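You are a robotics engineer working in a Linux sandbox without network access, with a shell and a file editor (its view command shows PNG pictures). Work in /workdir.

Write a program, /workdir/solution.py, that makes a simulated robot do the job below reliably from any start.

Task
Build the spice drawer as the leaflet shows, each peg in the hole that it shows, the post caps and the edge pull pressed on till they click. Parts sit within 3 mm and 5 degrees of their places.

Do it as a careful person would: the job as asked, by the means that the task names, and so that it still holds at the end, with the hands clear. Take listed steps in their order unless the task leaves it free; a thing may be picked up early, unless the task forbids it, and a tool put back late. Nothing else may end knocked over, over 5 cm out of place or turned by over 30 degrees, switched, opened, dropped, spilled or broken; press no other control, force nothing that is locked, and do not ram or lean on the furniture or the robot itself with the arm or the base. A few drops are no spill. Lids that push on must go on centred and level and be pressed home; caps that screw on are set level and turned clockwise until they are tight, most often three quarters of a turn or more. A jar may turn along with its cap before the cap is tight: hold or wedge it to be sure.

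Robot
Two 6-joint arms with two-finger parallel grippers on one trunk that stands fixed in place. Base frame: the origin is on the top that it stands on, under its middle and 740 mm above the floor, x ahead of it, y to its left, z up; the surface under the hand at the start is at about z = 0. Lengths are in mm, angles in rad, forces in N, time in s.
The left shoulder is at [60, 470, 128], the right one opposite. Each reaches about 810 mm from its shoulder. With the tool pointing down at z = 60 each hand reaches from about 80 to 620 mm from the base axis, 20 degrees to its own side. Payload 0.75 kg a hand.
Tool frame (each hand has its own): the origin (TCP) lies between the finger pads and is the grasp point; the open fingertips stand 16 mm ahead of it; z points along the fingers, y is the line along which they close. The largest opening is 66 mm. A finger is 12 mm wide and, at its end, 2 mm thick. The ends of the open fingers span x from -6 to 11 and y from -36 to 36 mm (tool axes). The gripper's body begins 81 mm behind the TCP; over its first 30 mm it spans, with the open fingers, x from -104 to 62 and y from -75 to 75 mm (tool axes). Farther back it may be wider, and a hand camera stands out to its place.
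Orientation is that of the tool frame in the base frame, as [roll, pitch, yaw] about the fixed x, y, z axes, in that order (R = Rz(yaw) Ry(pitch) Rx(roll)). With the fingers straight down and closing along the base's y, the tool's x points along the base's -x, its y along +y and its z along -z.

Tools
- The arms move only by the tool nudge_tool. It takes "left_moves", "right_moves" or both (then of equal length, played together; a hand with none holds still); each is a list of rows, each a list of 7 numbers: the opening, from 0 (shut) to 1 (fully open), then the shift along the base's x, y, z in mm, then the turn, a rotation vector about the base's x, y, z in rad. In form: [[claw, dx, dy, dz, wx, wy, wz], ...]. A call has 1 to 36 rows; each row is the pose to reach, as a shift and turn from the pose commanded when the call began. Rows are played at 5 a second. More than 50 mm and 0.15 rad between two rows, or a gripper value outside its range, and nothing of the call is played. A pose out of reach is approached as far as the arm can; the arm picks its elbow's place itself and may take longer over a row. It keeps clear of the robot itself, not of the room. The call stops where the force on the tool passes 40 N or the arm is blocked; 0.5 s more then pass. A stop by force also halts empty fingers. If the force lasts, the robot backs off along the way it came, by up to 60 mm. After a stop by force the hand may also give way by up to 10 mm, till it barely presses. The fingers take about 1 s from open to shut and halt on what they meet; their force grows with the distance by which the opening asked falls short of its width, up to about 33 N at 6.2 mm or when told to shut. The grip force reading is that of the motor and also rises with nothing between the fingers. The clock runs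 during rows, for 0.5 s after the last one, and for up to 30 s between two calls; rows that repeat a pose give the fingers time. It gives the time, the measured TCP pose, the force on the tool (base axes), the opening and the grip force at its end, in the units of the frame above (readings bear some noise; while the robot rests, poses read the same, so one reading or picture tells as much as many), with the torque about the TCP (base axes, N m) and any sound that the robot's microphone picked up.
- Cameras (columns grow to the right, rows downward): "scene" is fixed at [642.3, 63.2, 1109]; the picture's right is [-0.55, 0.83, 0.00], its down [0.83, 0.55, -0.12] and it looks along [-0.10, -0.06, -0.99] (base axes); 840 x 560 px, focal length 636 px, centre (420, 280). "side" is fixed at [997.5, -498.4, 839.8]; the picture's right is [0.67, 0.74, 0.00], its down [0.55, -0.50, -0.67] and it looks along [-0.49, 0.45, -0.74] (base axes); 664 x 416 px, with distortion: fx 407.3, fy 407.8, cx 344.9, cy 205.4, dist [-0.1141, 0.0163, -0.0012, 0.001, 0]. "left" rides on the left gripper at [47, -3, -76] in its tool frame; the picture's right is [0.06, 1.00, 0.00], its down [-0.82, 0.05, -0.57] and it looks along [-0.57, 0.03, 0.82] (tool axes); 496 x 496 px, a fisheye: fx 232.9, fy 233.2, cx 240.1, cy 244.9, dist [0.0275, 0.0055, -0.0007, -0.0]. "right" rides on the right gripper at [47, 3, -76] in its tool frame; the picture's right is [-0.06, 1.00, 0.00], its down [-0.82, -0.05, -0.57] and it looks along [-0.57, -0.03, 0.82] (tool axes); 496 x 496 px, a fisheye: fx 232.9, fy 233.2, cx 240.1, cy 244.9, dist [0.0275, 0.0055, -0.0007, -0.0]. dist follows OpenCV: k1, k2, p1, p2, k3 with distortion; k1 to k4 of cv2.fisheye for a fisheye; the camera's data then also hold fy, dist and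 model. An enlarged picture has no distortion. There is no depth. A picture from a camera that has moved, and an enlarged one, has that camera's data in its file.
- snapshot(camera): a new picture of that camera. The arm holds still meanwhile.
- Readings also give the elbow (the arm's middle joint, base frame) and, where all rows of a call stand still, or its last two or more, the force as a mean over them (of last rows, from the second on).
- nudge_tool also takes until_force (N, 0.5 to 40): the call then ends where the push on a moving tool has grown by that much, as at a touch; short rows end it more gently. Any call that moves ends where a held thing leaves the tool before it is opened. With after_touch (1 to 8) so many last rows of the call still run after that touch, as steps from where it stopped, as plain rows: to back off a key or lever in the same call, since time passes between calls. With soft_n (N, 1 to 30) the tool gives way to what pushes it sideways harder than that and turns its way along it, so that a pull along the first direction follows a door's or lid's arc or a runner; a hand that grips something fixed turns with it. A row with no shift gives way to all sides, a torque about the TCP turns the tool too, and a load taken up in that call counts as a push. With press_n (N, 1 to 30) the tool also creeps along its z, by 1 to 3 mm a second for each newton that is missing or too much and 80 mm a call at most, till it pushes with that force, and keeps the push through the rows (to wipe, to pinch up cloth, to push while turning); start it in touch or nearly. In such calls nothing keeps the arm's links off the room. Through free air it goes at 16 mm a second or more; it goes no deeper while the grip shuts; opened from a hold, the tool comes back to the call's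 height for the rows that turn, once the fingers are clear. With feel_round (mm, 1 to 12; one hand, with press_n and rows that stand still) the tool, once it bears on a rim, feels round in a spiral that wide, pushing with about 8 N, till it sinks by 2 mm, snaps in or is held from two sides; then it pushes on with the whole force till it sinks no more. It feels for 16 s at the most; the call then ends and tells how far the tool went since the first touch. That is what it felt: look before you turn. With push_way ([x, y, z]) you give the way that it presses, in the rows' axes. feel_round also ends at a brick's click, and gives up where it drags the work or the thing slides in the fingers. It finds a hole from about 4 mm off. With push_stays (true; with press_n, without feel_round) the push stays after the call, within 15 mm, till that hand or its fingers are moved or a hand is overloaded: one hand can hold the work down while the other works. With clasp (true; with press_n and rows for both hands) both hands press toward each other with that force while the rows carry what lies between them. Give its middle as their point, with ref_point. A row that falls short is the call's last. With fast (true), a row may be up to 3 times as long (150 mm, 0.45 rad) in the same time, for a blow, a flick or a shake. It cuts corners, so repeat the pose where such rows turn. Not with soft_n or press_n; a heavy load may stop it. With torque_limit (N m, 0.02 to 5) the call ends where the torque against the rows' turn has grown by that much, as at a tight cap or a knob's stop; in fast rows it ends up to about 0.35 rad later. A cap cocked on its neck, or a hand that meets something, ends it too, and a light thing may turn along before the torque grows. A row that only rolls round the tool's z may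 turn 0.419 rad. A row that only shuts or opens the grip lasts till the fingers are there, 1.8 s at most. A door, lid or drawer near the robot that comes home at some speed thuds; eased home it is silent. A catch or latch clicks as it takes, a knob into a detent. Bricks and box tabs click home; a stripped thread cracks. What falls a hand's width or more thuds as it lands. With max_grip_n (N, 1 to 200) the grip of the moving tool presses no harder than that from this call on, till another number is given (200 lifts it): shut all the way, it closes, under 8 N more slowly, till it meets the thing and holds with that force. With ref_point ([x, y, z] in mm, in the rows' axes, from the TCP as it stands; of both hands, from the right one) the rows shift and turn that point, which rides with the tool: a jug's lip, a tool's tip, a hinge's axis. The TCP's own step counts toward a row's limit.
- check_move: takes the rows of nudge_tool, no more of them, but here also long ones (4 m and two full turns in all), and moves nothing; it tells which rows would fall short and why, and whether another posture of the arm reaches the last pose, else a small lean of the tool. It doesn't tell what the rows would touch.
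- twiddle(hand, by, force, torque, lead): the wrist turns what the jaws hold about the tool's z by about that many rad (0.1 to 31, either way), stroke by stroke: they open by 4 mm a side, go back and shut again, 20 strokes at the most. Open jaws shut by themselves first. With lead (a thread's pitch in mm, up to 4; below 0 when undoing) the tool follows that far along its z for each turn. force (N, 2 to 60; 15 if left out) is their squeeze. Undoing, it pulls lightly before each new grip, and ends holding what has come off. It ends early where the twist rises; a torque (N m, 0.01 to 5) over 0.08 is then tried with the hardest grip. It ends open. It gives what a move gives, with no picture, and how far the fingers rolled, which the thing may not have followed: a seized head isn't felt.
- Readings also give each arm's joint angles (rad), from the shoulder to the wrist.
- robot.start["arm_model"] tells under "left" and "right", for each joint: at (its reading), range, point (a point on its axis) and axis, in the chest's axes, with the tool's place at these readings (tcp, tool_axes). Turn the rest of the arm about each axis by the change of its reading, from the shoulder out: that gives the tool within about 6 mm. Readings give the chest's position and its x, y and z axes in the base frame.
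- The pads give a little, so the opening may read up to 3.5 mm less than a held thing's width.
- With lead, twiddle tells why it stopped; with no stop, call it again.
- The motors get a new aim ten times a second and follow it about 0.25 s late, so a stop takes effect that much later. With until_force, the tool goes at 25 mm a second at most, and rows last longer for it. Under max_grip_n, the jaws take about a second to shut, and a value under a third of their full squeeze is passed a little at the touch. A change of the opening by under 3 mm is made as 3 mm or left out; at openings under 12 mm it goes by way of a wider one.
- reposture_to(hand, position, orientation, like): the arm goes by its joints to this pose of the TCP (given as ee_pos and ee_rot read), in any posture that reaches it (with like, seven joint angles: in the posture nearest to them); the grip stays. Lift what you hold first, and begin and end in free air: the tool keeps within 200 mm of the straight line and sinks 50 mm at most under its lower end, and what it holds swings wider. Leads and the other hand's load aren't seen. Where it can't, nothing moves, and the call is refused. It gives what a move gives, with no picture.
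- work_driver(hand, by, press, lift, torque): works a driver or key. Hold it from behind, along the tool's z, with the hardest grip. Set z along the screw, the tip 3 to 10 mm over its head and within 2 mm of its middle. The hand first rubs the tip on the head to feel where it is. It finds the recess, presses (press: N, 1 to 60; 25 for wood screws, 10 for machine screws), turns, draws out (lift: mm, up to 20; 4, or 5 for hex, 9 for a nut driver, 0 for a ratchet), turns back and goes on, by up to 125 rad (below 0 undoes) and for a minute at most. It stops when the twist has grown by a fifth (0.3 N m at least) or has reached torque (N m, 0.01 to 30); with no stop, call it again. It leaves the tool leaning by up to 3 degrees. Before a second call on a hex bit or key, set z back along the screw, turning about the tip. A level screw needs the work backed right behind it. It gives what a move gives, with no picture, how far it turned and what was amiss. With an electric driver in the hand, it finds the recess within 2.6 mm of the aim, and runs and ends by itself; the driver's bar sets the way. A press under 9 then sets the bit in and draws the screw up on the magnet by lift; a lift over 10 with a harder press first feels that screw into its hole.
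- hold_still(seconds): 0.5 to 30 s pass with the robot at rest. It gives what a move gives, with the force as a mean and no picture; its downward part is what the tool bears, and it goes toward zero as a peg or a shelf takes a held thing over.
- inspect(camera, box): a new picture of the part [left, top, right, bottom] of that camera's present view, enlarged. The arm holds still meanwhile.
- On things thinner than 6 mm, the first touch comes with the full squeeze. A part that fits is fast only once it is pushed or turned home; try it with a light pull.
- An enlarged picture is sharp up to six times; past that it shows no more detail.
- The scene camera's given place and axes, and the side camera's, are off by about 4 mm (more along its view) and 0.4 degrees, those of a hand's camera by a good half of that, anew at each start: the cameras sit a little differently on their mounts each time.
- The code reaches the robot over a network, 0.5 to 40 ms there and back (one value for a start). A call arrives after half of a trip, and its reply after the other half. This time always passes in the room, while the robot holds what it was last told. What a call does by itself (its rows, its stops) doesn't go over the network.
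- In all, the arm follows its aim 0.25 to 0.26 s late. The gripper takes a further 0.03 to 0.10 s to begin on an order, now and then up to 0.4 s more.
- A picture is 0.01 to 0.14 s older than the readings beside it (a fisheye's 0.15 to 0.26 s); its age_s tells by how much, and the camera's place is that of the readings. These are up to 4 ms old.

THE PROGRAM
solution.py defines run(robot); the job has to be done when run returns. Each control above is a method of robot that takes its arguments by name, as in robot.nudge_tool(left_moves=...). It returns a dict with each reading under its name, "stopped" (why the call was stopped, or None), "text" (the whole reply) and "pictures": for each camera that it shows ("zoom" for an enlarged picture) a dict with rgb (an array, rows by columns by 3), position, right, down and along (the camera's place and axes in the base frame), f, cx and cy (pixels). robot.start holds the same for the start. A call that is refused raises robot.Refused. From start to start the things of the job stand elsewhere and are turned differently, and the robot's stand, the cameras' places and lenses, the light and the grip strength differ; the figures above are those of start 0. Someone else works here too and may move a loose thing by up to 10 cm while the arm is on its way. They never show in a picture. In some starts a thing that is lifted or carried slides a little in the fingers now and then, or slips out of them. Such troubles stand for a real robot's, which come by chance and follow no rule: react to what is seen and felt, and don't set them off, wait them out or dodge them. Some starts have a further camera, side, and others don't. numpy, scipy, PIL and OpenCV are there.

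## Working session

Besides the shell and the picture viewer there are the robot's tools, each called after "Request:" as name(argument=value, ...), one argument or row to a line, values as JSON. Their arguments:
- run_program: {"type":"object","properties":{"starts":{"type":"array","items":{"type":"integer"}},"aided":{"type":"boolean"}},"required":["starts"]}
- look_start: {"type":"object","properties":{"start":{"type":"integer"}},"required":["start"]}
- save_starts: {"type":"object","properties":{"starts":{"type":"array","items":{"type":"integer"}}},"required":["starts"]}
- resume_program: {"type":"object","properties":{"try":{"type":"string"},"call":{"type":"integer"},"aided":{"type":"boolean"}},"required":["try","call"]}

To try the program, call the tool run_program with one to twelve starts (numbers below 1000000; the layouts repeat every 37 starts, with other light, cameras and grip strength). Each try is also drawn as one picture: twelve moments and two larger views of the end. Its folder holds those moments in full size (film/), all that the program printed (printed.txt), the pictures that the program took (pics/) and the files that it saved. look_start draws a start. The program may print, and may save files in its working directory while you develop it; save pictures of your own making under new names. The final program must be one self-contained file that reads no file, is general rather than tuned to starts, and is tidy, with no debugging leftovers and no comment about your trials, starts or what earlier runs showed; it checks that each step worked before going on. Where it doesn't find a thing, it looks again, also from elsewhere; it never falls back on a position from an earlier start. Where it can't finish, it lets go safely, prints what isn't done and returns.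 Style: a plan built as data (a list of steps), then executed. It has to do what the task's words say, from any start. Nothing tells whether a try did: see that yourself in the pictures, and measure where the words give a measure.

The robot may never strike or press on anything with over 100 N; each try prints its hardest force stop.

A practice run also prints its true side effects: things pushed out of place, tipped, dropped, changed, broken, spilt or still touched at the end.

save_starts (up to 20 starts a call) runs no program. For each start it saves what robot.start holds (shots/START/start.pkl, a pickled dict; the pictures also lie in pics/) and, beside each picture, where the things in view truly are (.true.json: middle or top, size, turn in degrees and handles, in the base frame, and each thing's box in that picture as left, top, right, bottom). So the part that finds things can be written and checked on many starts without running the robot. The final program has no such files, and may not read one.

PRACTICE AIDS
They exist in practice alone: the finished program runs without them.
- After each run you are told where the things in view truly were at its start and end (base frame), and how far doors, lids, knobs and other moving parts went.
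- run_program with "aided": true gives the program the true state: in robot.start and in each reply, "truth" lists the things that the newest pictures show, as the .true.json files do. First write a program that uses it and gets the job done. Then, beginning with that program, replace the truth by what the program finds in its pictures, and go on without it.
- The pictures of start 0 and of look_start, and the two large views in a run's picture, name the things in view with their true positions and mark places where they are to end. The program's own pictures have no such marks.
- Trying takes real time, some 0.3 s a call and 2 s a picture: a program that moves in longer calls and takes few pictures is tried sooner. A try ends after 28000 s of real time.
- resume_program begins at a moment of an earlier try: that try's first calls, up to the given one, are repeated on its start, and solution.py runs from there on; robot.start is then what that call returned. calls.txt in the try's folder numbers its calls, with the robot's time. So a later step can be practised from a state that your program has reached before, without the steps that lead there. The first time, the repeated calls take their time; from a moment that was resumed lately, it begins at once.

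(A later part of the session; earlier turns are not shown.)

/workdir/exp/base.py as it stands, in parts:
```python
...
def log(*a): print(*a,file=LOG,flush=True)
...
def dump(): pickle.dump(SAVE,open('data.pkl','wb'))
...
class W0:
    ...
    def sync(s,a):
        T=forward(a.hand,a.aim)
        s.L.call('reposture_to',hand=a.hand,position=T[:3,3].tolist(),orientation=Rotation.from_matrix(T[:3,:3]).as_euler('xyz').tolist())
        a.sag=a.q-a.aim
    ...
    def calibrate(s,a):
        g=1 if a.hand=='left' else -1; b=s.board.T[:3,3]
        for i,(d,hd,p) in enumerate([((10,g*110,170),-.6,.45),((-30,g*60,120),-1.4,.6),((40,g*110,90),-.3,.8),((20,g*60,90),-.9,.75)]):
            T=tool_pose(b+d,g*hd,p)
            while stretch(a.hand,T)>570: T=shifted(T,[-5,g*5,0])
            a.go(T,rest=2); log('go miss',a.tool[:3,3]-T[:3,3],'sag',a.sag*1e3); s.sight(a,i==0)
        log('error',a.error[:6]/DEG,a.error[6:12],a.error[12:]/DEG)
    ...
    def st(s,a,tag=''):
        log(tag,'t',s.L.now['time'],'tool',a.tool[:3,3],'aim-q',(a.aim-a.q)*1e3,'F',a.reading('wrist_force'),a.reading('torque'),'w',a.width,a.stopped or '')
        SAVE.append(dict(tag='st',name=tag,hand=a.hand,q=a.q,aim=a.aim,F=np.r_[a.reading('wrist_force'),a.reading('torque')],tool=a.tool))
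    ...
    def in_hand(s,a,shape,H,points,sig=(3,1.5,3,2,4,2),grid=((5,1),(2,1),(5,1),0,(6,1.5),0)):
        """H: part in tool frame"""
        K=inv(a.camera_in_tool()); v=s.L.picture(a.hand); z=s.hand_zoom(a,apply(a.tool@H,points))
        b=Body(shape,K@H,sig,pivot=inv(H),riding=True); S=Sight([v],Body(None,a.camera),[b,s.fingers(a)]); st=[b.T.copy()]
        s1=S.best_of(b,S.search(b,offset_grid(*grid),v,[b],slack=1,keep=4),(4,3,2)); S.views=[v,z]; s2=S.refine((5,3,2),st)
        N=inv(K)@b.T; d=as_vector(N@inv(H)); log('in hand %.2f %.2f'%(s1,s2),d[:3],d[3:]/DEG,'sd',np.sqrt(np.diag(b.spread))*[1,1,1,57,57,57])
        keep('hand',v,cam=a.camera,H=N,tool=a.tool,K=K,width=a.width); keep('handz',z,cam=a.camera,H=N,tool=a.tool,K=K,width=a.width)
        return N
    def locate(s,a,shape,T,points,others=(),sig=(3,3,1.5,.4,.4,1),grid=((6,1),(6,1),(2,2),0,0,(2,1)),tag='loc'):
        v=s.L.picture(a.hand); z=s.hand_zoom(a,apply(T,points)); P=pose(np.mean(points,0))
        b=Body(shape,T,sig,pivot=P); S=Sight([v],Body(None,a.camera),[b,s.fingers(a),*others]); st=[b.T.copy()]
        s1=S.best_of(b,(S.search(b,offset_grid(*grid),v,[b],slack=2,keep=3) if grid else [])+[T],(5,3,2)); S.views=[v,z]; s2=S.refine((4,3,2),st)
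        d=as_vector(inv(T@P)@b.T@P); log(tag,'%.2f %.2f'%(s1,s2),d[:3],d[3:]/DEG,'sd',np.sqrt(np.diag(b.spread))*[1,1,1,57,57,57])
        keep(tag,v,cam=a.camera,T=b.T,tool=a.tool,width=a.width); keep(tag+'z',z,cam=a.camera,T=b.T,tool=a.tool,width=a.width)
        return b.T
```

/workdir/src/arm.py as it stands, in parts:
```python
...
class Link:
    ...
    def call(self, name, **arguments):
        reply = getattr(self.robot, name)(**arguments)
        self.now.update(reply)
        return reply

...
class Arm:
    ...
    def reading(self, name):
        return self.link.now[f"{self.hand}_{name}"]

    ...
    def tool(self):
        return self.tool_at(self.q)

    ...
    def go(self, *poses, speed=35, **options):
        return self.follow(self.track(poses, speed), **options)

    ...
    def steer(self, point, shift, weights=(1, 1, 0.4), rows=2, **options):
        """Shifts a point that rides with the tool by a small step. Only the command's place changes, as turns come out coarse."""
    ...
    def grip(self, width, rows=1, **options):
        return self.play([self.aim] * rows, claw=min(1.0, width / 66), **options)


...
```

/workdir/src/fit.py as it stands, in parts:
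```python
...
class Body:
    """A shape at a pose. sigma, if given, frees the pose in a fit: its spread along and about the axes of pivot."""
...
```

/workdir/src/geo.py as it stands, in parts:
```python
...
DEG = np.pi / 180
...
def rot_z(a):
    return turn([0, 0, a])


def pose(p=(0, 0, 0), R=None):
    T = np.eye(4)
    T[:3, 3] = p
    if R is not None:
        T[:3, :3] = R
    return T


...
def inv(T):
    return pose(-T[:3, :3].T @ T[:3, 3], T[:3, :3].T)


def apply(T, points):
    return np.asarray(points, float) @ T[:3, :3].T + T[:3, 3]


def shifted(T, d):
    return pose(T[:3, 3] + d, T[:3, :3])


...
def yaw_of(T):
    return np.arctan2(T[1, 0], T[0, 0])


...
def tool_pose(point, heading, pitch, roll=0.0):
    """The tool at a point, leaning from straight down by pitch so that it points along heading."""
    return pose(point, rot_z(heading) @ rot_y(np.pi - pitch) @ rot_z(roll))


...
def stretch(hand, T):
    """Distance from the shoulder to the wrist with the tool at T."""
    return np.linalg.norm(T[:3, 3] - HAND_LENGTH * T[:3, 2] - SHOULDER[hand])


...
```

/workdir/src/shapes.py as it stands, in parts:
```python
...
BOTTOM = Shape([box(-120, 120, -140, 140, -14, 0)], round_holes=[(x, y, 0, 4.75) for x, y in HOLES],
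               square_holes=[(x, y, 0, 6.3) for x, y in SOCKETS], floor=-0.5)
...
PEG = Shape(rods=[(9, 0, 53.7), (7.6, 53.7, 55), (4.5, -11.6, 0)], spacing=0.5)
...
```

```bash
cd /workdir && cat src/arm.py exp/base.py exp/e7.py; cat be.sh b.sh py last
```

```text
# ---------------------------------------------------------------- the arms

class Link:
    """The robot's controls, with the latest readings."""

    def __init__(self, robot):
        self.robot, self.now = robot, dict(robot.start)

    def call(self, name, **arguments):
        reply = getattr(self.robot, name)(**arguments)
        self.now.update(reply)
        return reply

    def picture(self, camera, box=None):
        if box is None:
            return View(self.robot.snapshot(camera=camera)["pictures"][camera])
        return View(self.robot.inspect(camera=camera, box=[int(round(b)) for b in box])["pictures"]["zoom"])


class Arm:
    """One arm. Poses given to it are true ones: it learns how its readings err, and allows for its joints' friction."""

    ERROR_SPREAD = np.r_[np.array([1.5, 1.0, 1.0, 3, 3, 4]) * DEG, 10, 10, 3, 2.0, 2.0, 2.5, np.full(3, 0.25 * DEG)]
    FRICTION = np.array([3.0, 9.0, 5.0, 2.0, 2.5, 1.5]) * 1e-3

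    def __init__(self, link, hand):
        self.link, self.hand = link, hand
        self.signs = np.array([-1, 1, 1, -1, 1, -1]) if hand == "left" else np.ones(6)
        self.mount = inv(self.read_pose()) @ View(link.now["pictures"][hand]).T
        self.error, self.sightings = np.zeros(15), []
        self.aim, self.claw = self.q, 1.0
        self.sag, self.slack = np.zeros(6), np.zeros(6)
        self.stopped, self.sound = None, ""

    def reading(self, name):
        return self.link.now[f"{self.hand}_{name}"]

    def read_pose(self):
        return pose(self.reading("ee_pos"), Rotation.from_euler("xyz", self.reading("ee_rot")).as_matrix())

    @property
    def q(self):
        return joints(self.hand, self.read_pose(), np.delete(self.reading("joint angles"), 2) * self.signs)

    @property
    def width(self):
        return self.reading("width")

    def tool_at(self, q, error=None):
        error = self.error if error is None else error
        return shifted(forward(self.hand, q + error[:6]), error[6:9])

    def camera_in_tool(self, error=None):
        return self.mount @ small_pose((self.error if error is None else error)[9:])

    @property
    def tool(self):
        return self.tool_at(self.q)

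    @property
    def camera(self):
        return self.tool @ self.camera_in_tool()

    def joints_for(self, T, like=None):
        like = self.q if like is None else like
        return joints(self.hand, shifted(T, -self.error[6:9]), like + self.error[:6]) - self.error[:6]

    def learn(self, camera, spread):
        """Takes in where the camera was seen to be, and fits the errors of the readings anew."""
        floor = np.diag(np.r_[0.5, 0.5, 0.5, np.full(3, 0.12 * DEG)] ** 2)
        self.sightings.append((self.q, inv(camera), np.linalg.cholesky(np.linalg.inv(spread + floor)).T))
        self.sightings = self.sightings[:8] + self.sightings[8:][-16:]

        def misses(error):
            mount = self.camera_in_tool(error)
            return np.array([W @ as_vector(back @ self.tool_at(q, error) @ mount) for q, back, W in self.sightings])

        for _ in range(2):
            r = misses(self.error)
            J = np.stack([(misses(self.error + d) - r) * 1e3 for d in np.diag(self.ERROR_SPREAD * 1e-3)], -1)
            w = 1 / (1 + (r ** 2).sum(1) / 20) if len(r) > 4 else np.ones(len(r))
            H = np.einsum("n,nij,nik->jk", w, J, J) + np.eye(15)
            g = np.einsum("n,nij,ni->j", w, J, r) + self.error / self.ERROR_SPREAD
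            self.error = self.error - np.linalg.solve(H, g) * self.ERROR_SPREAD

    def play(self, aims, claw=None, **options):
        """Sends joint aims, one a row; says whether they were played to the end."""
        self.claw = self.claw if claw is None else claw
        self.sound, last, poses = "", self.aim, []
        for q in aims:
            distance, angle = gap(forward(self.hand, last), forward(self.hand, q))
            count = int(max(distance / 42, angle / 0.13)) + 1
            poses += [last + (q - last) * (i + 1) / count for i in range(count)]
            last = q
        for i in range(0, len(poses), 36):
            start, before, part = forward(self.hand, self.aim), self.q, poses[i:i + 36]
            rows = [[self.claw, *(T[:3, 3] - start[:3, 3]), *turn_vector(T[:3, :3] @ start[:3, :3].T)]
                    for T in (forward(self.hand, q) for q in part)]
            reply = self.link.call("nudge_tool", **{self.hand + "_moves": np.array(rows).tolist()}, **options)
            self.stopped, self.sound = reply["stopped"], self.sound + reply["text"]
            if self.stopped:
                self.aim, self.slack = self.q - self.sag, np.zeros(6)
                return False
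            self.slack = np.clip(self.slack + part[-1] - self.aim - (self.q - before), -self.FRICTION, self.FRICTION)
            self.aim = part[-1]
        return True

    def track(self, poses, speed):
        """Joint angles along straight lines through the poses, a row apart."""
        path, T = [self.q], self.tool
        for goal in poses:
            distance, angle = gap(T, goal)
            count = int(max(1, np.ceil(distance / speed), np.ceil(angle / min(0.12, speed / 150))))
            for i in range(count):
                path.append(self.joints_for(blend(T, goal, (i + 1) / count), path[-1]))
            T = goal
        return path[1:]

    def follow(self, path, rest=1, free=True, **options):
        """Leads each joint along the path by as much as its friction holds it back."""
        last, lead, travel, aims = self.q, self.slack, np.zeros(6), []
        for q in path:
            step = q - last
            travel = np.where(step * travel < 0, step, travel + step)
            lead = np.clip(lead + 4 * step, -self.FRICTION, self.FRICTION)
            aims.append(np.clip(q + lead - self.sag, JOINT_LOW, JOINT_HIGH))
            last = q
        done = self.play(aims + [aims[-1]] * rest, **options)
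        if done and free:
            self.sag = self.sag + np.where(np.abs(travel) > 2 * self.FRICTION, 0.7, 0.3) * (self.q - self.aim + lead - self.sag)
            self.slack = np.clip(self.aim + self.sag - self.q, -self.FRICTION, self.FRICTION)
        return done

    def go(self, *poses, speed=35, **options):
        return self.follow(self.track(poses, speed), **options)

    def swing(self, q, **options):
        """Goes to the joint angles by the shortest way in joint space."""
        start = self.q
        count = int(np.abs(q - start).max() / 0.09) + 2
        return self.follow([start + (q - start) * s for s in (1 - np.cos(np.linspace(0, np.pi, count + 1)[1:])) / 2], **options)

    def steer(self, point, shift, weights=(1, 1, 0.4), rows=2, **options):
        """Shifts a point that rides with the tool by a small step. Only the command's place changes, as turns come out coarse."""
        q = self.q
        J = jacobian(self.hand, q + self.error[:6])
        moves = J[:3] + np.cross(J[3:].T, self.tool[:3, :3] @ point).T
        spread = np.linalg.inv(jacobian(self.hand, self.aim))[:, :3]
        best = np.zeros(3)
        for size in (6.0, 2.0, 0.6, 0.2):
            tries = best + size * CUBE
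            load = self.slack + tries @ spread.T
            slip = load - np.clip(load, -self.FRICTION, self.FRICTION)
            cost = (((slip @ moves.T - shift) * weights) ** 2).sum(1) + 0.001 * ((tries - shift) ** 2).sum(1) + 300 * ((slip @ J[3:].T) ** 2).sum(1)
            best = tries[cost.argmin()]
        start = forward(self.hand, self.aim)
        return self.play([joints(self.hand, shifted(start, best * min(1, (i + 1) / rows)), self.aim) for i in range(rows + 1)], **options)

    def grip(self, width, rows=1, **options):
        return self.play([self.aim] * rows, claw=min(1.0, width / 66), **options)


CUBE = np.stack(np.meshgrid(*[np.arange(-4, 5)] * 3), -1).reshape(-1, 3) * 0.75

import pickle
np.set_printoptions(precision=2, suppress=True, linewidth=200)
LOG=open('log.txt','w')
def log(*a): print(*a,file=LOG,flush=True)
SAVE=[]
def keep(tag,view,**k):
    view._smooth={}
    SAVE.append(dict(tag=tag,view=dict(view.__dict__),**k))
def dump(): pickle.dump(SAVE,open('data.pkl','wb'))
def zoom_box(view,camera,points,margin=1.15,least=6):
    uv=view.project(apply(inv(camera),points)); lo,hi=uv.min(0),uv.max(0); c=(lo+hi)/2
    w=max((hi-lo)[0]*margin,(hi-lo)[1]*margin*view.width/view.height,view.width/least); h=w*view.height/view.width
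    c=np.clip(c,[w/2,h/2],[view.width-w/2,view.height-h/2])
    return [c[0]-w/2,c[1]-h/2,c[0]+w/2,c[1]+h/2]
class W0:
    def __init__(s,robot):
        s.L=Link(robot); s.A={h:Arm(s.L,h) for h in SHOULDER}; s.robot=robot
        for h,g in (('left',1),('right',-1)):
            a=s.A[h]; T=a.tool; U=shifted(T,[0,0,max(0,280-T[2,3])])
            a.go(U,tool_pose((330,g*470,280),0,.1)); s.sync(a)
        v=s.scene=s.L.picture('scene'); B,_=spot_board(v,v.T)
        s.cam=Body(None,v.T,[4,4,8,.4,.4,.4]); s.board=Body(BOTTOM,B,[20,20,.01,.01,.01,5])
        z=s.L.picture('scene',zoom_box(v,v.T,apply(B,[(x,y,0) for x in (-125,125) for y in (-145,145)])))
        Sight([v],Body(None,v.T),[s.board]).refine((5,3))
        sc=Sight([z],s.cam,[s.board]).refine((12,6,3,2)); log('board',s.board.T[:3,3],yaw_of(s.board.T)/DEG,sc,as_vector(inv(v.T)@s.cam.T))
        s.board.sigma=None
    def sync(s,a):
        T=forward(a.hand,a.aim)
        s.L.call('reposture_to',hand=a.hand,position=T[:3,3].tolist(),orientation=Rotation.from_matrix(T[:3,:3]).as_euler('xyz').tolist())
        a.sag=a.q-a.aim
    def zoom(s,points,tag,**k):
        z=s.L.picture('scene',zoom_box(s.scene,s.cam.T,points)); keep(tag,z,cam=s.cam.T,board=s.board.T,**k); return z
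    def sight(s,a,wide=False,tag='cal'):
        v=s.L.picture(a.hand); c=Body(None,a.camera,[15,15,15,4,4,4]); S=Sight([v],c,[s.board]); before=a.camera
        if wide:
            P=[]
            for dz in (-15,0,15):
                c.T=shifted(before,[0,0,dz]); P+=S.search(c,offset_grid(0,0,0,(10,1),(10,1),(8,2)),v,[s.board],slack=3,keep=3)
            c.T=before.copy(); sc=S.best_of(c,P,(12,8,4,2))
        else: sc=S.best_of(c,S.search(c,offset_grid(0,0,0,(3,.6),(3,.6),(2,1)),v,[s.board],slack=2,keep=2)+[before])
        d=as_vector(inv(before)@c.T)
        if sc>.5: a.learn(c.T,c.spread)
        e=as_vector(inv(a.camera)@c.T)
        log(a.hand,'sight %.2f n %d'%(sc,s.board.count),'was',d[:3],d[3:]/DEG,'now',e[:3],e[3:]/DEG)
        keep(tag,v,cam=c.T,board=s.board.T,tool=a.tool,width=a.width)
    def calibrate(s,a):
        g=1 if a.hand=='left' else -1; b=s.board.T[:3,3]
        for i,(d,hd,p) in enumerate([((10,g*110,170),-.6,.45),((-30,g*60,120),-1.4,.6),((40,g*110,90),-.3,.8),((20,g*60,90),-.9,.75)]):
            T=tool_pose(b+d,g*hd,p)
            while stretch(a.hand,T)>570: T=shifted(T,[-5,g*5,0])
            a.go(T,rest=2); log('go miss',a.tool[:3,3]-T[:3,3],'sag',a.sag*1e3); s.sight(a,i==0)
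        log('error',a.error[:6]/DEG,a.error[6:12],a.error[12:]/DEG)
    def park(s,a):
        g=1 if a.hand=='left' else -1
        a.go(shifted(a.tool,[0,0,max(0,220-a.tool[2,3])]),tool_pose((330,g*470,280),0,.1))
    def snap(s,a,tag,points=None,least=6):
        v=s.L.picture(a.hand); keep(tag,v,cam=a.camera,tool=a.tool,board=s.board.T,width=a.width)
        if points is not None:
            z=s.L.picture(a.hand,zoom_box(v,a.camera,points,least=least)); keep(tag+'z',z,cam=a.camera,tool=a.tool,board=s.board.T,width=a.width,given=v.T)
    def st(s,a,tag=''):
        log(tag,'t',s.L.now['time'],'tool',a.tool[:3,3],'aim-q',(a.aim-a.q)*1e3,'F',a.reading('wrist_force'),a.reading('torque'),'w',a.width,a.stopped or '')
        SAVE.append(dict(tag='st',name=tag,hand=a.hand,q=a.q,aim=a.aim,F=np.r_[a.reading('wrist_force'),a.reading('torque')],tool=a.tool))
    def hand_zoom(s,a,points,least=3):
        v=View(s.robot.start['pictures'][a.hand])
        return s.L.picture(a.hand,zoom_box(v,a.camera,points,least=least))
    def fingers(s,a): return Body(finger_shape(a.width),inv(a.camera_in_tool()),used=False,riding=True)
    def in_hand(s,a,shape,H,points,sig=(3,1.5,3,2,4,2),grid=((5,1),(2,1),(5,1),0,(6,1.5),0)):
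        """H: part in tool frame"""
        K=inv(a.camera_in_tool()); v=s.L.picture(a.hand); z=s.hand_zoom(a,apply(a.tool@H,points))
        b=Body(shape,K@H,sig,pivot=inv(H),riding=True); S=Sight([v],Body(None,a.camera),[b,s.fingers(a)]); st=[b.T.copy()]
        s1=S.best_of(b,S.search(b,offset_grid(*grid),v,[b],slack=1,keep=4),(4,3,2)); S.views=[v,z]; s2=S.refine((5,3,2),st)
        N=inv(K)@b.T; d=as_vector(N@inv(H)); log('in hand %.2f %.2f'%(s1,s2),d[:3],d[3:]/DEG,'sd',np.sqrt(np.diag(b.spread))*[1,1,1,57,57,57])
        keep('hand',v,cam=a.camera,H=N,tool=a.tool,K=K,width=a.width); keep('handz',z,cam=a.camera,H=N,tool=a.tool,K=K,width=a.width)
        return N
    def locate(s,a,shape,T,points,others=(),sig=(3,3,1.5,.4,.4,1),grid=((6,1),(6,1),(2,2),0,0,(2,1)),tag='loc'):
        v=s.L.picture(a.hand); z=s.hand_zoom(a,apply(T,points)); P=pose(np.mean(points,0))
        b=Body(shape,T,sig,pivot=P); S=Sight([v],Body(None,a.camera),[b,s.fingers(a),*others]); st=[b.T.copy()]
        s1=S.best_of(b,(S.search(b,offset_grid(*grid),v,[b],slack=2,keep=3) if grid else [])+[T],(5,3,2)); S.views=[v,z]; s2=S.refine((4,3,2),st)
        d=as_vector(inv(T@P)@b.T@P); log(tag,'%.2f %.2f'%(s1,s2),d[:3],d[3:]/DEG,'sd',np.sqrt(np.diag(b.spread))*[1,1,1,57,57,57])
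        keep(tag,v,cam=a.camera,T=b.T,tool=a.tool,width=a.width); keep(tag+'z',z,cam=a.camera,T=b.T,tool=a.tool,width=a.width)
        return b.T
def run(robot):
    w=W0(robot); a=w.A['left']; o=np.array([1.5,-1.9,0])
    try:
        w.calibrate(a)
        P=pose(np.array((480,302,19))+o); G=tool_pose((0,0,46),-.8,.75); a.grip(40)
        a.go(shifted(a.tool,[0,0,40]),shifted(P@G,[0,0,70])); a.go(shifted(P@G,[0,0,25])); a.go(P@G,speed=10); a.grip(0)
        H=inv(a.tool)@P; a.go(shifted(a.tool,[0,0,25]),speed=8); a.go(shifted(a.tool,[0,0,70]))
        B=w.board.T; tip=np.array([0,0,-12.]); first=True
        for k,(hole,off) in enumerate([((22,64),(0,0)),((-22,64),(0,0)),((-66,64),(.7,0)),((22,98),(0,.7)),((-22,98),(-1.2,0)),((-66,98),(0,-1.2)),((-66,30),(1.5,1.5)),((-22,30),(-1.5,1.5))]):
            log('--- hole',hole,off)
            goal=B@pose((*hole,0),rot_z(-yaw_of(B)))
            a.go(shifted(a.tool,[0,0,20]),shifted(goal,[0,0,60])@inv(H)); a.go(shifted(goal,[0,0,27])@inv(H),speed=12)
            H=w.in_hand(a,PEG,H,[(0,0,-14),(0,0,55)]) if first else w.in_hand(a,PEG,H,[(0,0,-14),(0,0,55)],grid=((1,1),0,(1,1),0,0,0)); first=False
            held=Body(PEG,a.tool@H,used=False)
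            B=w.locate(a,BOTTOM,B,[(hole[0]+d,hole[1]+e,0) for d in (-30,30) for e in (-30,30)],[held])
            pt=apply(H,tip); aim=apply(B,(*hole,0))+[*off,0]
            def rel(): return apply(a.tool,pt)-apply(B,(*hole,0))
            a.go(pose(aim+[0,0,12+7],rot_z(yaw_of(a.tool@H)))@inv(H),speed=4); log('go',rel(),'tilt',(a.tool@H)[:2,2]/DEG)
            for i in range(14):
                e=aim-apply(a.tool,pt); h=-e[2]; lat=np.hypot(*e[:2])
                dz=-min(2.5,max(h-1.2,0)*.6+.3) if (h>1.6 or lat>.35) and h>.6 else -2.0
                a.steer(pt,np.r_[e[:2]*.8,dz]); log(' steer',rel(),'F',a.reading('wrist_force'),'slack',a.slack*1e3)
                if rel()[2]<-3 or (h<.6 and -e[2]-rel()[2]<.3 and a.reading('wrist_force')[2]>5): break
            if rel()[2]>-3:
                r=w.L.call('nudge_tool',left_moves=[[0,0,0,0,0,0,0]]*2,press_n=10,feel_round=4,push_way=[0,0,-1]); log(r['text'].split('\n')[0][:400],[l for l in r['text'].split('\n') if ':' not in l[:22]])
                w.st(a,'felt'); log('rel',rel()); a.aim=a.q-a.sag
                a.go(shifted(a.tool,[0,0,25]),speed=8); w.sync(a)
            else:
                a.go(shifted(a.tool,[0,0,-12.5-rel()[2]]),speed=3,free=False); w.st(a,'in'); log('rel',rel()); a.go(shifted(a.tool,[0,0,25]),speed=8)
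    finally: dump()
#!/bin/bash
cd /workdir; ./b.sh src/geo.py src/cam.py src/shapes.py src/fit.py src/find.py src/arm.py exp/base.py exp/$1.py
#!/bin/bash
cd /workdir; cat "$@" > solution.py; python3 -m py_compile solution.py
#!/bin/bash
cd /workdir; PYTHONPATH=/workdir:$PYTHONPATH exec python3 "$@"
#!/bin/bash
ls -d /workdir/runs/*/ | tail -${1:-1}
```

```bash
cd /workdir && cat dev.py mont.py; ls runs/016_start2 runs/016_start2/film runs/016_start2/pics | head -80; head -40 runs/016_start2/log.txt; cat runs/016_start2/calls.txt | head -30
```

```text
import os, json, pickle, glob, sys
for _f in ['geo','cam','shapes','fit','find']:
    if os.path.exists(f'/workdir/src/{_f}.py'): exec(compile(open(f'/workdir/src/{_f}.py').read(),f'/workdir/src/{_f}.py','exec'))
from mont import mont
np.set_printoptions(precision=2, suppress=True, linewidth=170)
def loadpic(f):
    p=json.load(open(f[:-4]+'.json')); p['rgb']=cv2.imread(f)[...,::-1].copy(); return p
def bgr(x): return np.ascontiguousarray(x[...,::-1])
def grid_plan(view,cam,frame,x0,x1,y0,y1,z,res,step=10):
    xs=np.arange(x0,x1,res); ys=np.arange(y0,y1,res)
    im=bgr(plan_view(view,cam,frame,xs,ys,z)[0])
    for x in np.arange(np.ceil(x0/step)*step,x1,step):
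        r=int(round((x-x0)/res)); im[r,::4]=(255,255,0); cv2.putText(im,'%d'%x,(0,r),0,.35,(0,0,255),1)
    for y in np.arange(np.ceil(y0/step)*step,y1,step):
        c=int(round((y-y0)/res)); im[::4,c]=(255,255,0); cv2.putText(im,'%d'%y,(c,10),0,.35,(0,0,255),1)
    return im
def overlay(sight,view,scale=1,dots=True):
    im=bgr(view.rgb)
    if scale!=1: im=cv2.resize(im,None,fx=scale,fy=scale,interpolation=cv2.INTER_CUBIC)
    for b in sight.bodies:
        if not b.used: continue
        P,D=sight.outline(b,view,5/scale)
        if not len(P): continue
        _,uv,n=sight.normals(b,view,P,D); pl,st=sight.steps(view,uv,n,3)
        ok=((st>FAINT*1.5)&(np.abs(pl)<1.3)).any(1)
        for p,o in zip(uv,ok):
            q=np.round((p+.5)*scale-.5).astype(int)
            if 0<=q[0]<im.shape[1] and 0<=q[1]<im.shape[0]: im[q[1],q[0]:q[0]+2]=im[q[1]:q[1]+2,q[0]][:1]=(0,255,0) if o else (255,0,255)
    return im
def mkview(d):
    v=View.__new__(View); v.__dict__.update(d); v._smooth={}; return v
def load(run=None):
    run=run or sorted(glob.glob('/workdir/runs/*/data.pkl'))[-1][:-9]
    if not os.path.isdir(run): run=glob.glob(f'/workdir/runs/{run}_*')[0]
    S=pickle.load(open(run+'/data.pkl','rb'))
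    for s in S:
        if 'view' in s: s['view']=mkview(s['view'])
    return S
def sheet(ims,out='v/a.jpg',cols=3,labels=None):
    h=max(i.shape[0] for i in ims); w=max(i.shape[1] for i in ims); rows=-(-len(ims)//cols)
    M=np.zeros((rows*h,cols*w,3),np.uint8)
    for k,i in enumerate(ims):
        r,c=divmod(k,cols); M[r*h:r*h+i.shape[0],c*w:c*w+i.shape[1]]=i
        if labels: cv2.putText(M,str(labels[k]),(c*w+3,r*h+i.shape[0]-6),0,.5,(0,255,255),1)
    cv2.imwrite('/workdir/'+out,M,[1,88])
def bright(im,g=.6): return (255*(im/255.)**g).astype(np.uint8)
def fit_params(make,p0,sights,iters=3,sig=1.0,reach=4):
    """make(p)->Shape; sights: list of (Sight, body). Coordinate-free Gauss-Newton over shape params by score sampling."""
    p=np.array(p0,float)
    def score(p,ref=False):
        sh=make(*p); tot=0
        for S,b in sights:
            b.shape=sh
            if ref: S.refine((reach,2))
            for v in S.views:
                P,D=S.outline(b,v,2.0)
                if len(P):
                    pl,st=S.steps(v,*S.normals(b,v,P,D)[1:],3)
                    tot+=(np.clip(st/.1,0,1)*np.exp(-(pl/1.2)**2)).max(1).mean()
        return tot
    for it in range(iters):
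        score(p,True)
        for k in range(len(p)):
            ds=np.arange(-10,11)*sig/10/(1+it); sc=[score(p+np.eye(len(p))[k]*d) for d in ds]
            p[k]+=ds[np.argmax(np.convolve(sc,[.25,.5,.25],'same'))]
        print(p,score(p,True))
    return p
import sys, cv2, numpy as np
def mont(files,out,cols=2,scale=1.0,label=True):
    ims=[cv2.imread(f) if isinstance(f,str) else f for f in files]
    h=max(i.shape[0] for i in ims); w=max(i.shape[1] for i in ims)
    P=[]
    for f,i in zip(files,ims):
        c=np.zeros((h,w,3),np.uint8); c[:i.shape[0],:i.shape[1]]=i
        if scale!=1: c=cv2.resize(c,None,fx=scale,fy=scale,interpolation=cv2.INTER_AREA if scale<1 else cv2.INTER_CUBIC)
        if label and isinstance(f,str): cv2.putText(c,f.split('/')[-1][:-4],(4,14),0,0.45,(0,255,255),1)
        P.append(c)
    while len(P)%cols: P.append(np.zeros_like(P[0]))
    cv2.imwrite(out,np.vstack([np.hstack(P[j:j+cols]) for j in range(0,len(P),cols)]),[1,92])
if __name__=='__main__':
    mont(sys.argv[4:],sys.argv[1],int(sys.argv[2]),float(sys.argv[3]))
runs/016_start2:
calls.txt
data.pkl
film
film.png
log.txt
pics
printed.txt
solution.py

runs/016_start2/film:
00_0s.png
01_8s.png
02_24s.png
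03_35s.png
04_46s.png
05_64s.png
06_75s.png
07_92s.png
08_103s.png
09_115s.png
10_136s.png
11_144s.png

runs/016_start2/pics:
000_left.json
000_left.png
000_right.json
000_right.png
000_scene.json
000_scene.png
000_side.json
000_side.png
006_scene.json
006_scene.png
007_zoom.json
007_zoom.png
009_left.json
009_left.png
012_left.json
012_left.png
014_left.json
014_left.png
017_left.json
017_left.png
029_left.json
029_left.png
030_zoom.json
030_zoom.png
031_left.json
031_left.png
032_zoom.json
032_zoom.png
048_left.json
048_left.png
049_zoom.json
049_zoom.png
050_left.json
050_left.png
051_zoom.json
051_zoom.png
063_left.json
063_left.png
064_zoom.json
064_zoom.png
065_left.json
065_left.png
066_zoom.json
066_zoom.png
083_left.json
083_left.png
084_zoom.json
084_zoom.png
085_left.json
085_left.png
086_zoom.json
086_zoom.png
102_left.json
102_left.png
103_zoom.json
board [505.49  -1.89  22.  ] 4.037150120226772 0.9068453274229945 [-0.06  0.11  2.61 -0.    0.   -0.  ]
go miss [ -2.89   3.29 -12.5 ] sag [-0.   11.17 21.35 -0.87 -0.91 -1.76]
left sight 0.84 n 242 was [-1.5   1.43 -1.42] [-1.63 -1.91  3.58] now [-0.06 -0.21 -0.11] [-0.05  0.    0.01]
go miss [ 2.38 -0.58  0.41] sag [ 1.01 14.46 18.96 -0.76 -2.34  2.72]
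left sight 0.85 n 241 was [ 2.5  -0.46  0.09] [-0.16  0.29 -0.03] now [0.29 0.04 0.09] [ 0.02  0.03 -0.06]
go miss [-0.38  2.16 -0.62] sag [ 2.32 11.52 25.81  5.04 -5.24 -4.59]
left sight 0.89 n 195 was [ 0.42 -1.36 -0.52] [-0.22 -0.04  0.03] now [ 0.18 -0.92 -0.07] [-0.21 -0.03  0.01]
go miss [-0.48 -2.37 -0.13] sag [ 1.89 15.23 19.79 -5.1  -0.31  2.72]
left sight 0.90 n 234 was [ 0.3  -0.19  0.09] [-0.06 -0.14  0.05] now [ 0.21 -0.15  0.05] [-0.05 -0.1   0.03]
error [-0.11 -0.1   0.08  0.66 -1.56  3.66] [-4.03 -3.25  0.02  1.01 -0.29 -1.94] [ 0.01 -0.    0.  ]
--- hole (22, 64) (0, 0)
in hand 0.11 0.09 [-4.49 -1.2  -3.02] [ 1.25  3.69 -1.85] sd [0.65 0.55 2.01 1.47 1.4  1.37]
loc 0.92 0.94 [-0.25  0.48  0.38] [0.03 0.01 0.02] sd [0.07 0.07 0.14 0.07 0.08 0.07]
go [ 0.02 -1.74  6.57] tilt [ 0.1 -0.1]
 steer [-2.08 -0.96  2.55] F [2.4, -2.4, -0.4] slack [ 3.   -7.23 -0.21  2.   -0.25 -1.5 ]
 steer [-1.68  0.28  0.18] F [2.9, -2.9, 0.8] slack [ 3.   -0.28 -0.98  2.    0.52 -1.24]
 steer [ 0.97 -0.46  1.71] F [0.4, 0.3, 1.6] slack [-3.   9.  -5.   2.   2.5 -1.5]
 steer [ 0.47 -0.65  1.31] F [-0.2, -0.8, 1.0] slack [ 0.17  4.49 -4.15  2.    2.5   1.27]
 steer [-0.35  0.35  0.33] F [0.0, 1.1, -0.3] slack [-0.91  2.54 -5.    2.    1.51 -1.5 ]
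 steer [-0.61  1.42 -2.51] F [0.6, -0.7, 1.5] slack [ 0.27  6.68  2.27 -2.   -2.5   1.5 ]
 steer [ 0.5   1.9  -4.21] F [1.0, 1.1, 1.7] slack [-3.    9.   -2.02 -2.    0.82 -0.99]
in t 44.6 tool [530.55  62.19  85.02] aim-q [-4.36 -6.93 -1.39 -8.5  -6.92 13.69] F [0.3, -0.2, 0.4] [0.02, 0.06, -0.02] w 0.0 
rel [ -0.01   2.54 -11.71]
--- hole (-22, 64) (0, 0)
in hand 0.07 0.05 [-0.07  0.53 -0.24] [-0.03  0.49  0.31] sd [1.46 0.77 2.72 1.58 3.34 1.33]
loc 0.86 0.89 [-0.28  0.09 -0.09] [ 0.11 -0.11  0.09] sd [0.07 0.08 0.13 0.06 0.07 0.06]
go [1.13 0.24 8.78] tilt [-0.17 -0.1 ]
 steer [-0.31  0.77  4.46] F [-1.9, 2.4, 0.6] slack [-2.41  6.56 -4.68 -2.   -1.55  1.5 ]
 steer [-0.53  0.53  2.37] F [-1.8, 1.6, 0.4] slack [ 0.61  9.   -5.   -2.   -2.5   1.5 ]
 steer [-0.7   0.46 -0.9 ] F [-1.8, 2.0, 0.2] slack [-0.11  5.99 -5.    2.   -2.07 -1.5 ]
 steer [ 0.07 -1.54 -3.1 ] F [1.2, -0.3, 2.0] slack [-0.88  5.77  5.    0.9  -1.98 -1.07]
in t 57.0 tool [487.08  53.16  84.52] aim-q [-2.85 -6.79 -3.36  6.45 -2.59 -9.46] F [1.1, -0.6, 1.1] [0.06, 0.04, 0.0] w 0.0 
rel [  0.08  -1.93 -11.72]
--- hole (-66, 64) (0.7, 0)
in hand 0.09 0.08 [ 1.11  0.64 -0.01] [ 0.31 -0.47 -0.04] sd [0.88 0.54 2.36 1.55 2.17 1.29]
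loc 0.85 0.87 [ 0.18 -0.07 -0.13] [-0.12 -0.14  0.04] sd [0.14 0.1  0.22 0.07 0.08 0.08]
go [-0.04 -0.21  5.24] tilt [ 0.25 -0.1 ]
 steer [ 0.85 -0.33  4.37] F [0.2, 0.0, 0.5] slack [-2.11  9.    1.07  2.    1.59 -1.5 ]
 steer [ 0.98 -0.67  2.55] F [-1.0, 0.6, 0.9] slack [ 0.1   8.98  1.1  -2.    0.78  1.5 ]
 steer [ 0.95 -0.51  2.36] F [-0.5, 1.3, 0.7] slack [-2.5   9.   -3.54  1.89  2.5  -1.5 ]
1 2.2 s nudge_tool
2 2.9 s reposture_to
3 6.7 s nudge_tool
4 7.5 s reposture_to
5 7.5 s snapshot
6 7.7 s inspect
7 11.1 s nudge_tool
8 11.1 s snapshot
9 13.8 s nudge_tool
10 13.8 s snapshot
11 16.9 s nudge_tool
12 16.9 s snapshot
13 19.1 s nudge_tool
14 19.1 s snapshot
15 20.3 s nudge_tool
16 23.1 s nudge_tool
17 24.2 s nudge_tool
18 25.6 s nudge_tool
19 26.7 s nudge_tool
20 28.2 s nudge_tool
21 29.4 s nudge_tool
22 31.9 s nudge_tool
23 33.2 s nudge_tool
24 33.3 s snapshot
25 33.3 s inspect
26 33.4 s snapshot
27 33.5 s inspect
28 35.3 s nudge_tool
29 36.5 s nudge_tool
30 37.6 s nudge_tool
```

View /workdir/start0/pics/000_scene.png

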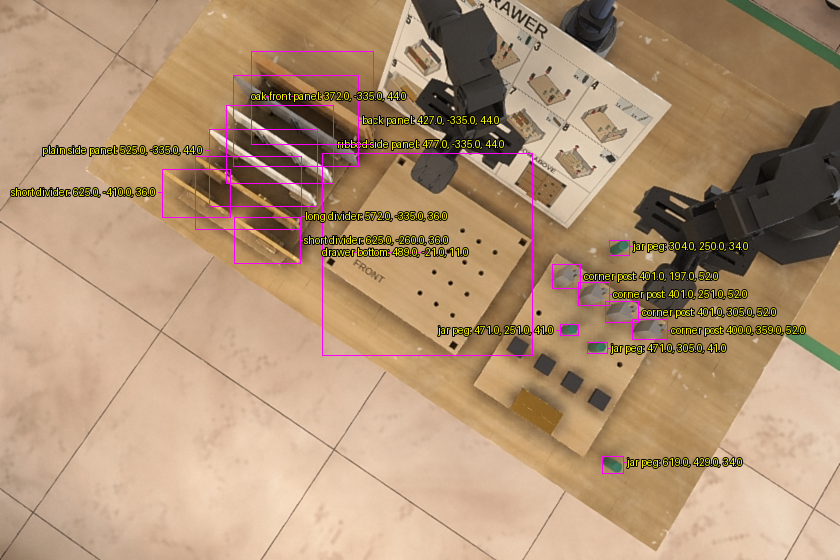

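View /workdir/runs/016_start2/film.png

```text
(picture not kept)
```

```bash
cd /workdir && cat > exp/e8.py <<'EOF'
def extra(text): return [l[:300] for l in text.split('\n') if not l.startswith(('left_','right_','time','chest','Picture','picture'))]
def run(robot):
    w=W0(robot); a=w.A['left']; o=np.array([1.5,-1.9,0])
    try:
        w.calibrate(a)
        P=pose(np.array((480,302,19))+o); G=tool_pose((0,0,44),-np.pi/2,.55); a.grip(44)
        a.go(shifted(a.tool,[0,0,60]),shifted(P@G,[0,0,70])); a.go(shifted(P@G,[0,0,30])); a.go(P@G,speed=10); a.grip(0); w.st(a,'grip')
        if a.width<10: return
        H=inv(a.tool)@P; a.go(shifted(a.tool,[0,0,25]),speed=8); a.go(shifted(a.tool,[0,0,70]))
        B=w.board.T; tip=np.array([0,0,-12.]); first=True
        for k,(hole,off) in enumerate([((-22,64),(0,0)),((-22,98),(0,0)),((-66,64),(1,0)),((22,98),(0,1)),((-22,98),(-1.5,0)),((-66,98),(0,-1.5)),((-66,30),(2,2)),((-22,64),(-2,2))]):
            log('--- hole',hole,off)
            goal=B@pose((*hole,0),rot_z(-yaw_of(B)+.8))
            a.go(shifted(a.tool,[0,0,20]),shifted(goal,[0,0,60])@inv(H)); a.go(shifted(goal,[0,0,27])@inv(H),speed=12); log('q',a.q,stretch('left',a.tool))
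            H=w.in_hand(a,PEG,H,[(0,0,-14),(0,0,55)]) if first else w.in_hand(a,PEG,H,[(0,0,-14),(0,0,55)],grid=((1,1),0,(1,1),0,(4,1),0)); first=False
            held=Body(PEG,a.tool@H,used=False); pts=[(hole[0]+d,hole[1]+e,0) for d in (-30,30) for e in (-30,30)]
            B=w.locate(a,BOTTOM,B,pts,[held])
            pt=apply(H,tip); aim=apply(B,(*hole,0))+[*off,0]
            def rel(): return apply(a.tool,pt)-apply(B,(*hole,0))
            a.go(pose(aim+[0,0,12+7],rot_z(yaw_of(a.tool@H)))@inv(H),speed=4); log('go',rel(),'tilt',(a.tool@H)[:2,2]/DEG)
            for i in range(12):
                e=aim-apply(a.tool,pt); h=-e[2]; lat=np.hypot(*e[:2])
                a.steer(pt,np.r_[e[:2]*.6*(h>.5),-1.2]); log(' steer',rel(),'F',a.reading('wrist_force'),'slack',a.slack*1e3)
                if rel()[2]<-3 or (h<1 and h-rel()[2]<.3 and a.reading('wrist_force')[2]>4): break
            if rel()[2]>-3:
                H=w.in_hand(a,PEG,H,[(0,0,-14),(0,0,55)],grid=((1,1),0,(1,1),0,(4,1),0)); held.T=a.tool@H; pt=apply(H,tip); B=w.locate(a,BOTTOM,B,pts,[held],tag='touch'); log('touch rel',rel())
                r=w.L.call('nudge_tool',left_moves=[[0,0,0,0,0,0,0]]*2,press_n=8,feel_round=3,push_way=[0,0,-1]); log(extra(r['text']))
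                w.st(a,'felt'); log('rel',rel()); 
                H=w.in_hand(a,PEG,H,[(0,0,-14),(0,0,55)],grid=((2,1),0,(2,1),0,(12,1),0)); held.T=a.tool@H; pt=apply(H,tip); B=w.locate(a,BOTTOM,B,pts,[held],tag='after'); log('after rel',rel())
                a.aim=a.q-a.sag
                a.go(shifted(a.tool,[0,0,25]),speed=8); w.sync(a)
            else:
                a.go(shifted(a.tool,[0,0,-12.5-rel()[2]]),speed=3,free=False); w.st(a,'in'); log('rel',rel()); a.go(shifted(a.tool,[0,0,25]),speed=8)
    finally: dump()
EOF
./be.sh e8
```

```text
(no output)
```

Request:
run_program(
  starts=[2],
)

```text
start 2: the program crashed; ended at 144 s after 128 calls; force stops 0; side effects: dr peg2 is still touched; picture: runs/017_start2/film.png
truly, at the start (base frame, mm): drawer bottom middle [504.0, 0.0, 11.0], turned 94.0 degrees; corner post middle [410.0, 194.0, 52.0], turned 90.0 degrees; corner post middle [410.0, 248.0, 52.0], turned 90.0 degrees; corner post middle [410.0, 302.0, 52.0], turned 90.0 degrees; corner post middle [410.0, 356.0, 52.0], turned 90.0 degrees; jar peg middle [666.0, 59.0, 34.0], turned -40.0 degrees; jar peg middle [480.0, 248.0, 41.0], turned 90.0 degrees; jar peg middle [480.0, 302.0, 41.0], turned 90.0 degrees; jar peg middle [258.0, 272.0, 34.0], turned -9.0 degrees; short divider middle [625.0, -410.0, 36.0], turned 90.0 degrees; short divider middle [625.0, -260.0, 36.0], turned 90.0 degrees; long divider middle [572.0, -335.0, 36.0], turned 90.0 degrees; plain side panel middle [525.0, -335.0, 44.0], turned 90.0 degrees; ribbed side panel middle [477.0, -335.0, 44.0], turned 90.0 degrees; back panel middle [427.0, -335.0, 44.0], turned 90.0 degrees; oak front panel middle [372.0, -335.0, 44.0], turned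 90.0 degrees
truly, at the end (base frame, mm): drawer bottom middle [499.0, 7.0, 11.0], turned 95.0 degrees; corner post middle [409.0, 194.0, 52.0], turned 90.0 degrees; corner post middle [409.0, 248.0, 52.0], turned 90.0 degrees; corner post middle [409.0, 302.0, 52.0], turned 90.0 degrees; corner post middle [409.0, 356.0, 52.0], turned 90.0 degrees; jar peg middle [666.0, 59.0, 34.0], turned -40.0 degrees; jar peg middle [479.0, 248.0, 41.0], turned 90.0 degrees; jar peg middle [494.0, 75.0, 276.0], turned 124.0 degrees; jar peg middle [258.0, 272.0, 34.0], turned -9.0 degrees; short divider middle [625.0, -410.0, 36.0], turned 90.0 degrees; short divider middle [625.0, -260.0, 36.0], turned 90.0 degrees; long divider middle [572.0, -335.0, 36.0], turned 90.0 degrees; plain side panel middle [525.0, -335.0, 44.0], turned 90.0 degrees; ribbed side panel middle [477.0, -335.0, 44.0], turned 90.0 degrees; back panel middle [427.0, -335.0, 44.0], turned 90.0 degrees; oak front panel middle [372.0, -335.0, 44.0], turned 90.0 degrees
Traceback (most recent call last):
  File "solution.py", line 843, in run
    H=w.in_hand(a,PEG,H,[(0,0,-14),(0,0,55)],grid=((1,1),0,(1,1),0,(4,1),0)); held.T=a.tool@H; pt=apply(H,tip); B=w.locate(a,BOTTOM,B,pts,[held],tag='touch'); log('touch rel',rel())
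  File "solution.py", line 807, in in_hand
    s1=S.best_of(b,S.search(b,offset_grid(*grid),v,[b],slack=1,keep=4),(4,3,2)); S.views=[v,z]; s2=S.refine((5,3,2),st)
  File "solution.py", line 504, in best_of
    share = self.refine(reaches, starts)
  File "solution.py", line 421, in refine
    g = -prior * np.concatenate([b.offset(s) for b, s in zip(free, starts)])
                                 ~~~~~~~~^^^
  File "solution.py", line 351, in offset
    return as_vector(inv(start @ self.pivot) @ self.T @ self.pivot)
  File "solution.py", line 68, in as_vector
    return np.r_[T[:3, 3], turn_vector(T[:3, :3])]
                           ~~~~~~~~~~~^^^^^^^^^^^
  File "solution.py", line 24, in turn_vector
    return Rotation.from_matrix(R).as_rotvec()
           ~~~~~~~~~~~~~~~~~~~~^^^
  File "scipy/spatial/transform/_rotation.pyx", line 1143, in scipy.spatial.transform._rotation.Rotation.from_matrix
ValueError: Non-positive determinant (left-handed or null coordinate frame) in rotation matrix 0: [[2.71e+08 1.87e+08 2.95e+08]
 [1.87e+08 1.29e+08 2.03e+08]
 [2.95e+08 2.03e+08 3.20e+08]].
```

```bash
cd /workdir && tail -n +11 $(./last)log.txt | cut -c1-330 | sed 's/ sd .*//; s/ slack.*//'
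```

```text
grip t 26.7 tool [481.12 297.84  61.54] aim-q [ 2.75 -9.9  -1.81 -3.47 -1.96  3.36] F [-0.4, 0.2, 1.8] [0.04, -0.04, 0.02] w 16.4 
--- hole (-22, 64) (0, 0)
q [-0.76  0.52  1.37 -0.03  0.71 -0.05] 503.0125567073433
in hand 0.70 0.71 [ 0.65 -0.87 -0.57] [-0.57 -1.45  0.27]
loc 0.90 0.92 [-0.31  0.33  0.51] [-0.02 -0.33  0.01]
go [-1.59  1.22  4.56] tilt [ 0.34 -0.32]
 steer [-0.41  0.17  2.96] F [-1.2, 1.4, 0.2]
 steer [ 0.8  -0.81  2.37] F [0.3, -0.5, 1.5]
 steer [ 1.43 -1.36  1.28] F [1.1, -0.1, -0.2]
 steer [ 0.45 -0.76 -0.03] F [0.2, -1.5, 1.2]
 steer [ 0.9  -0.96 -1.03] F [-1.2, 0.5, 2.5]
 steer [ 1.28 -1.33 -1.02] F [-1.9, 1.7, 3.3]
 steer [ 1.38 -1.43 -1.02] F [-2.9, 1.4, 4.2]
in hand 0.72 0.70 [-0.2   0.04  0.29] [ 0.05  1.08 -0.03]
touch 0.90 0.92 [-0.03 -0.16  0.13] [0.07 0.01 0.06]
touch rel [ 0.87 -0.8  -1.24]
["left joints allow a turn about the tool's z of: [2.967, -2.967]", 'the left tool went since the first touch: [-1.2, 0.8, -10.5]', 'stopped in row 2 (left hand): it sank and bears again, or is held from two sides; the commanded pose is now the measured one']
felt t 45.9 tool [483.41  56.84  65.03] aim-q [  3.13 -16.58 -26.82  -0.35  40.85   2.38] F [-0.3, -0.4, 0.6] [-0.03, -0.12, 0.0] w 16.4 
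rel [  2.36  -2.31 -12.12]
in hand 0.72 0.64 [-0.57 -0.02  0.58] [-0.21  4.18  0.1 ]
after 0.87 0.91 [ 0.03  0.08 -0.21] [-0.06 -0.    0.  ]
after rel [  0.17  -0.05 -11.77]
--- hole (-22, 98) (0, 0)
q [-0.7   0.4   1.59 -0.13  0.54  0.08] 464.36489424459995
in hand 0.75 0.71 [ 0.69  0.04 -0.9 ] [ 0.32 -4.51 -0.2 ]
loc 0.88 0.92 [-0.06  0.43  0.35] [ 0.06  0.11 -0.04]
go [-3.3   1.84  5.17] tilt [ 0.24 -0.43]
 steer [-2.32 -0.5   4.66] F [-3.3, 3.0, -0.4]
 steer [-0.51 -2.18  4.16] F [-2.8, 2.7, -0.4]
 steer [-0.41 -2.28  4.26] F [-1.9, 1.1, 0.0]
 steer [ 0.85 -1.08  4.26] F [-0.8, -0.5, 0.1]
 steer [ 1.71 -1.31  4.56] F [1.5, -0.7, 0.8]
 steer [ 1.71 -1.21  4.36] F [1.3, -1.3, 0.6]
 steer [ 0.83 -0.55  3.26] F [2.1, -2.5, 0.0]
 steer [ 0.59 -0.01  1.95] F [2.0, -2.0, 0.8]
 steer [ 1.49 -0.88  2.56] F [1.2, -1.8, 0.1]
 steer [0.33 0.35 0.65] F [2.2, -1.8, 1.0]
 steer [-0.1   0.66 -0.54] F [1.0, -2.1, 2.3]
 steer [ 0.74  0.02 -1.34] F [0.5, -1.2, 1.3]
in hand 0.73 0.69 [-0.05  0.01  0.14] [-0.01  0.13 -0.  ]
touch 0.90 0.91 [ 0.18  0.07 -0.07] [ 0.06 -0.02  0.07]
touch rel [ 0.57 -0.05 -1.36]
["left joints allow a turn about the tool's z of: [2.967, -3.142]", 'the left tool went since the first touch: [-0.3, 0.6, -1.3]']
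felt t 85.5 tool [479.22  92.97  63.31] aim-q [ -2.07 -25.08 -41.73  32.79  80.88 -38.66] F [3.0, -4.9, 7.6] [-0.01, 0.01, -0.06] w 16.6 
rel [  1.89  -1.72 -13.81]
in hand 0.69 0.64 [-0.59  0.09 -0.79] [ 0.52  1.14 -0.31]
after 0.87 0.92 [-0.1  -0.28  0.08] [ 0.02  0.   -0.08]
after rel [  0.91  -1.04 -12.86]
--- hole (-66, 64) (1, 0)
q [-0.84  0.41  1.55  0.06  0.62 -0.18] 472.0836289323897
in hand 0.78 0.74 [-0.16 -0.13 -0.48] [-0.11  0.73  0.06]
loc 0.90 0.89 [-4.91  5.97 -0.77] [-0.18 -0.29  1.03]
go [ 1.24 -1.31  7.97] tilt [-0.15  0.13]
 steer [ 1.66 -0.32  7.47] F [-0.3, 0.1, 0.1]
 steer [0.52 0.11 7.06] F [-2.4, 1.7, -0.2]
 steer [0.62 0.11 6.56] F [-1.1, 0.3, 0.5]
 steer [0.39 0.15 5.16] F [-2.6, 1.5, 1.0]
 steer [1.01 1.09 2.35] F [-3.3, 1.6, -0.1]
 steer [ 2.62 -0.64  3.66] F [0.8, -0.2, 1.8]
 steer [ 2.45 -0.47  3.46] F [-0.8, -0.3, 1.4]
 steer [2.42 0.36 2.56] F [1.0, -1.2, 1.0]
 steer [ 1.73 -0.36  1.77] F [1.2, -0.6, 1.4]
 steer [ 1.59 -0.64  0.57] F [0.4, -0.8, 2.0]
 steer [ 1.71 -1.21  0.08] F [-0.2, -0.3, 4.8]
 steer [ 1.67 -1.57  0.18] F [-1.7, 1.7, 4.7]
in hand 0.76 0.73 [-0.32  0.03  0.42] [ 0.03  1.71 -0.04]
touch 0.91 0.92 [-0.41  0.1   0.94] [ 0.06  0.25 -0.01]
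touch rel [ 1.32 -0.88 -0.86]
["left joints allow a turn about the tool's z of: [3.142, -2.793]", 'the left tool went since the first touch: [-2.6, 2.3, -11.5]', 'stopped in row 2 (left hand): it sank and bears again, or is held from two sides; the commanded pose is now the measured one']
felt t 111.3 tool [431.61  61.72  62.94] aim-q [  0.15  -6.43 -54.54  -5.18  78.86   3.3 ] F [-1.1, 0.7, 1.9] [-0.01, -0.03, -0.02] w 16.6 
rel [  0.55  -0.79 -12.83]
in hand 0.66 0.50 [-2.34 -0.16  0.11] [-0.21  3.01  0.1 ]
after 0.90 0.91 [ 0.03  0.03 -0.32] [-0.04 -0.05 -0.02]
after rel [  0.24   0.28 -12.24]
--- hole (22, 98) (0, 1)
q [-0.64  0.46  1.52 -0.19  0.53  0.2 ] 477.08985463616284
in hand 0.28 0.15 [-0.08 -0.8  -0.16] [ 0.68  0.89 -0.78]
loc 0.83 0.87 [-0.23  0.15 -0.36] [ 0.07  0.4  -0.06]
go [-45.97 -53.69 153.88] tilt [-20.17 -35.19]
 steer [-20.94 -30.15 159.24] F [-4.4, 4.1, -3.6]
 steer [ -5.04 -13.43 158.13] F [2.7, -2.2, 0.9]
 steer [ -2.18  -6.15 152.17] F [4.9, -4.5, 3.1]
 steer [ -0.54  -1.99 150.47] F [4.7, -5.3, 2.5]
 steer [  0.08  -0.73 149.7 ] F [4.6, -5.2, 3.0]
 steer [  0.48  -0.39 148.69] F [5.9, -4.9, 3.3]
 steer [  0.59   0.11 147.69] F [5.0, -5.4, 3.0]
 steer [  0.23   0.43 146.8 ] F [4.3, -4.7, 2.9]
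 steer [ -0.66   1.43 145.6 ] F [5.1, -4.6, 3.5]
 steer [ -0.95   1.8  143.51] F [4.6, -4.4, 3.5]
 steer [ -0.54   1.9  142.41] F [5.2, -4.4, 3.3]
 steer [ -0.28   1.51 142.7 ] F [1.1, -1.5, 0.5]
```

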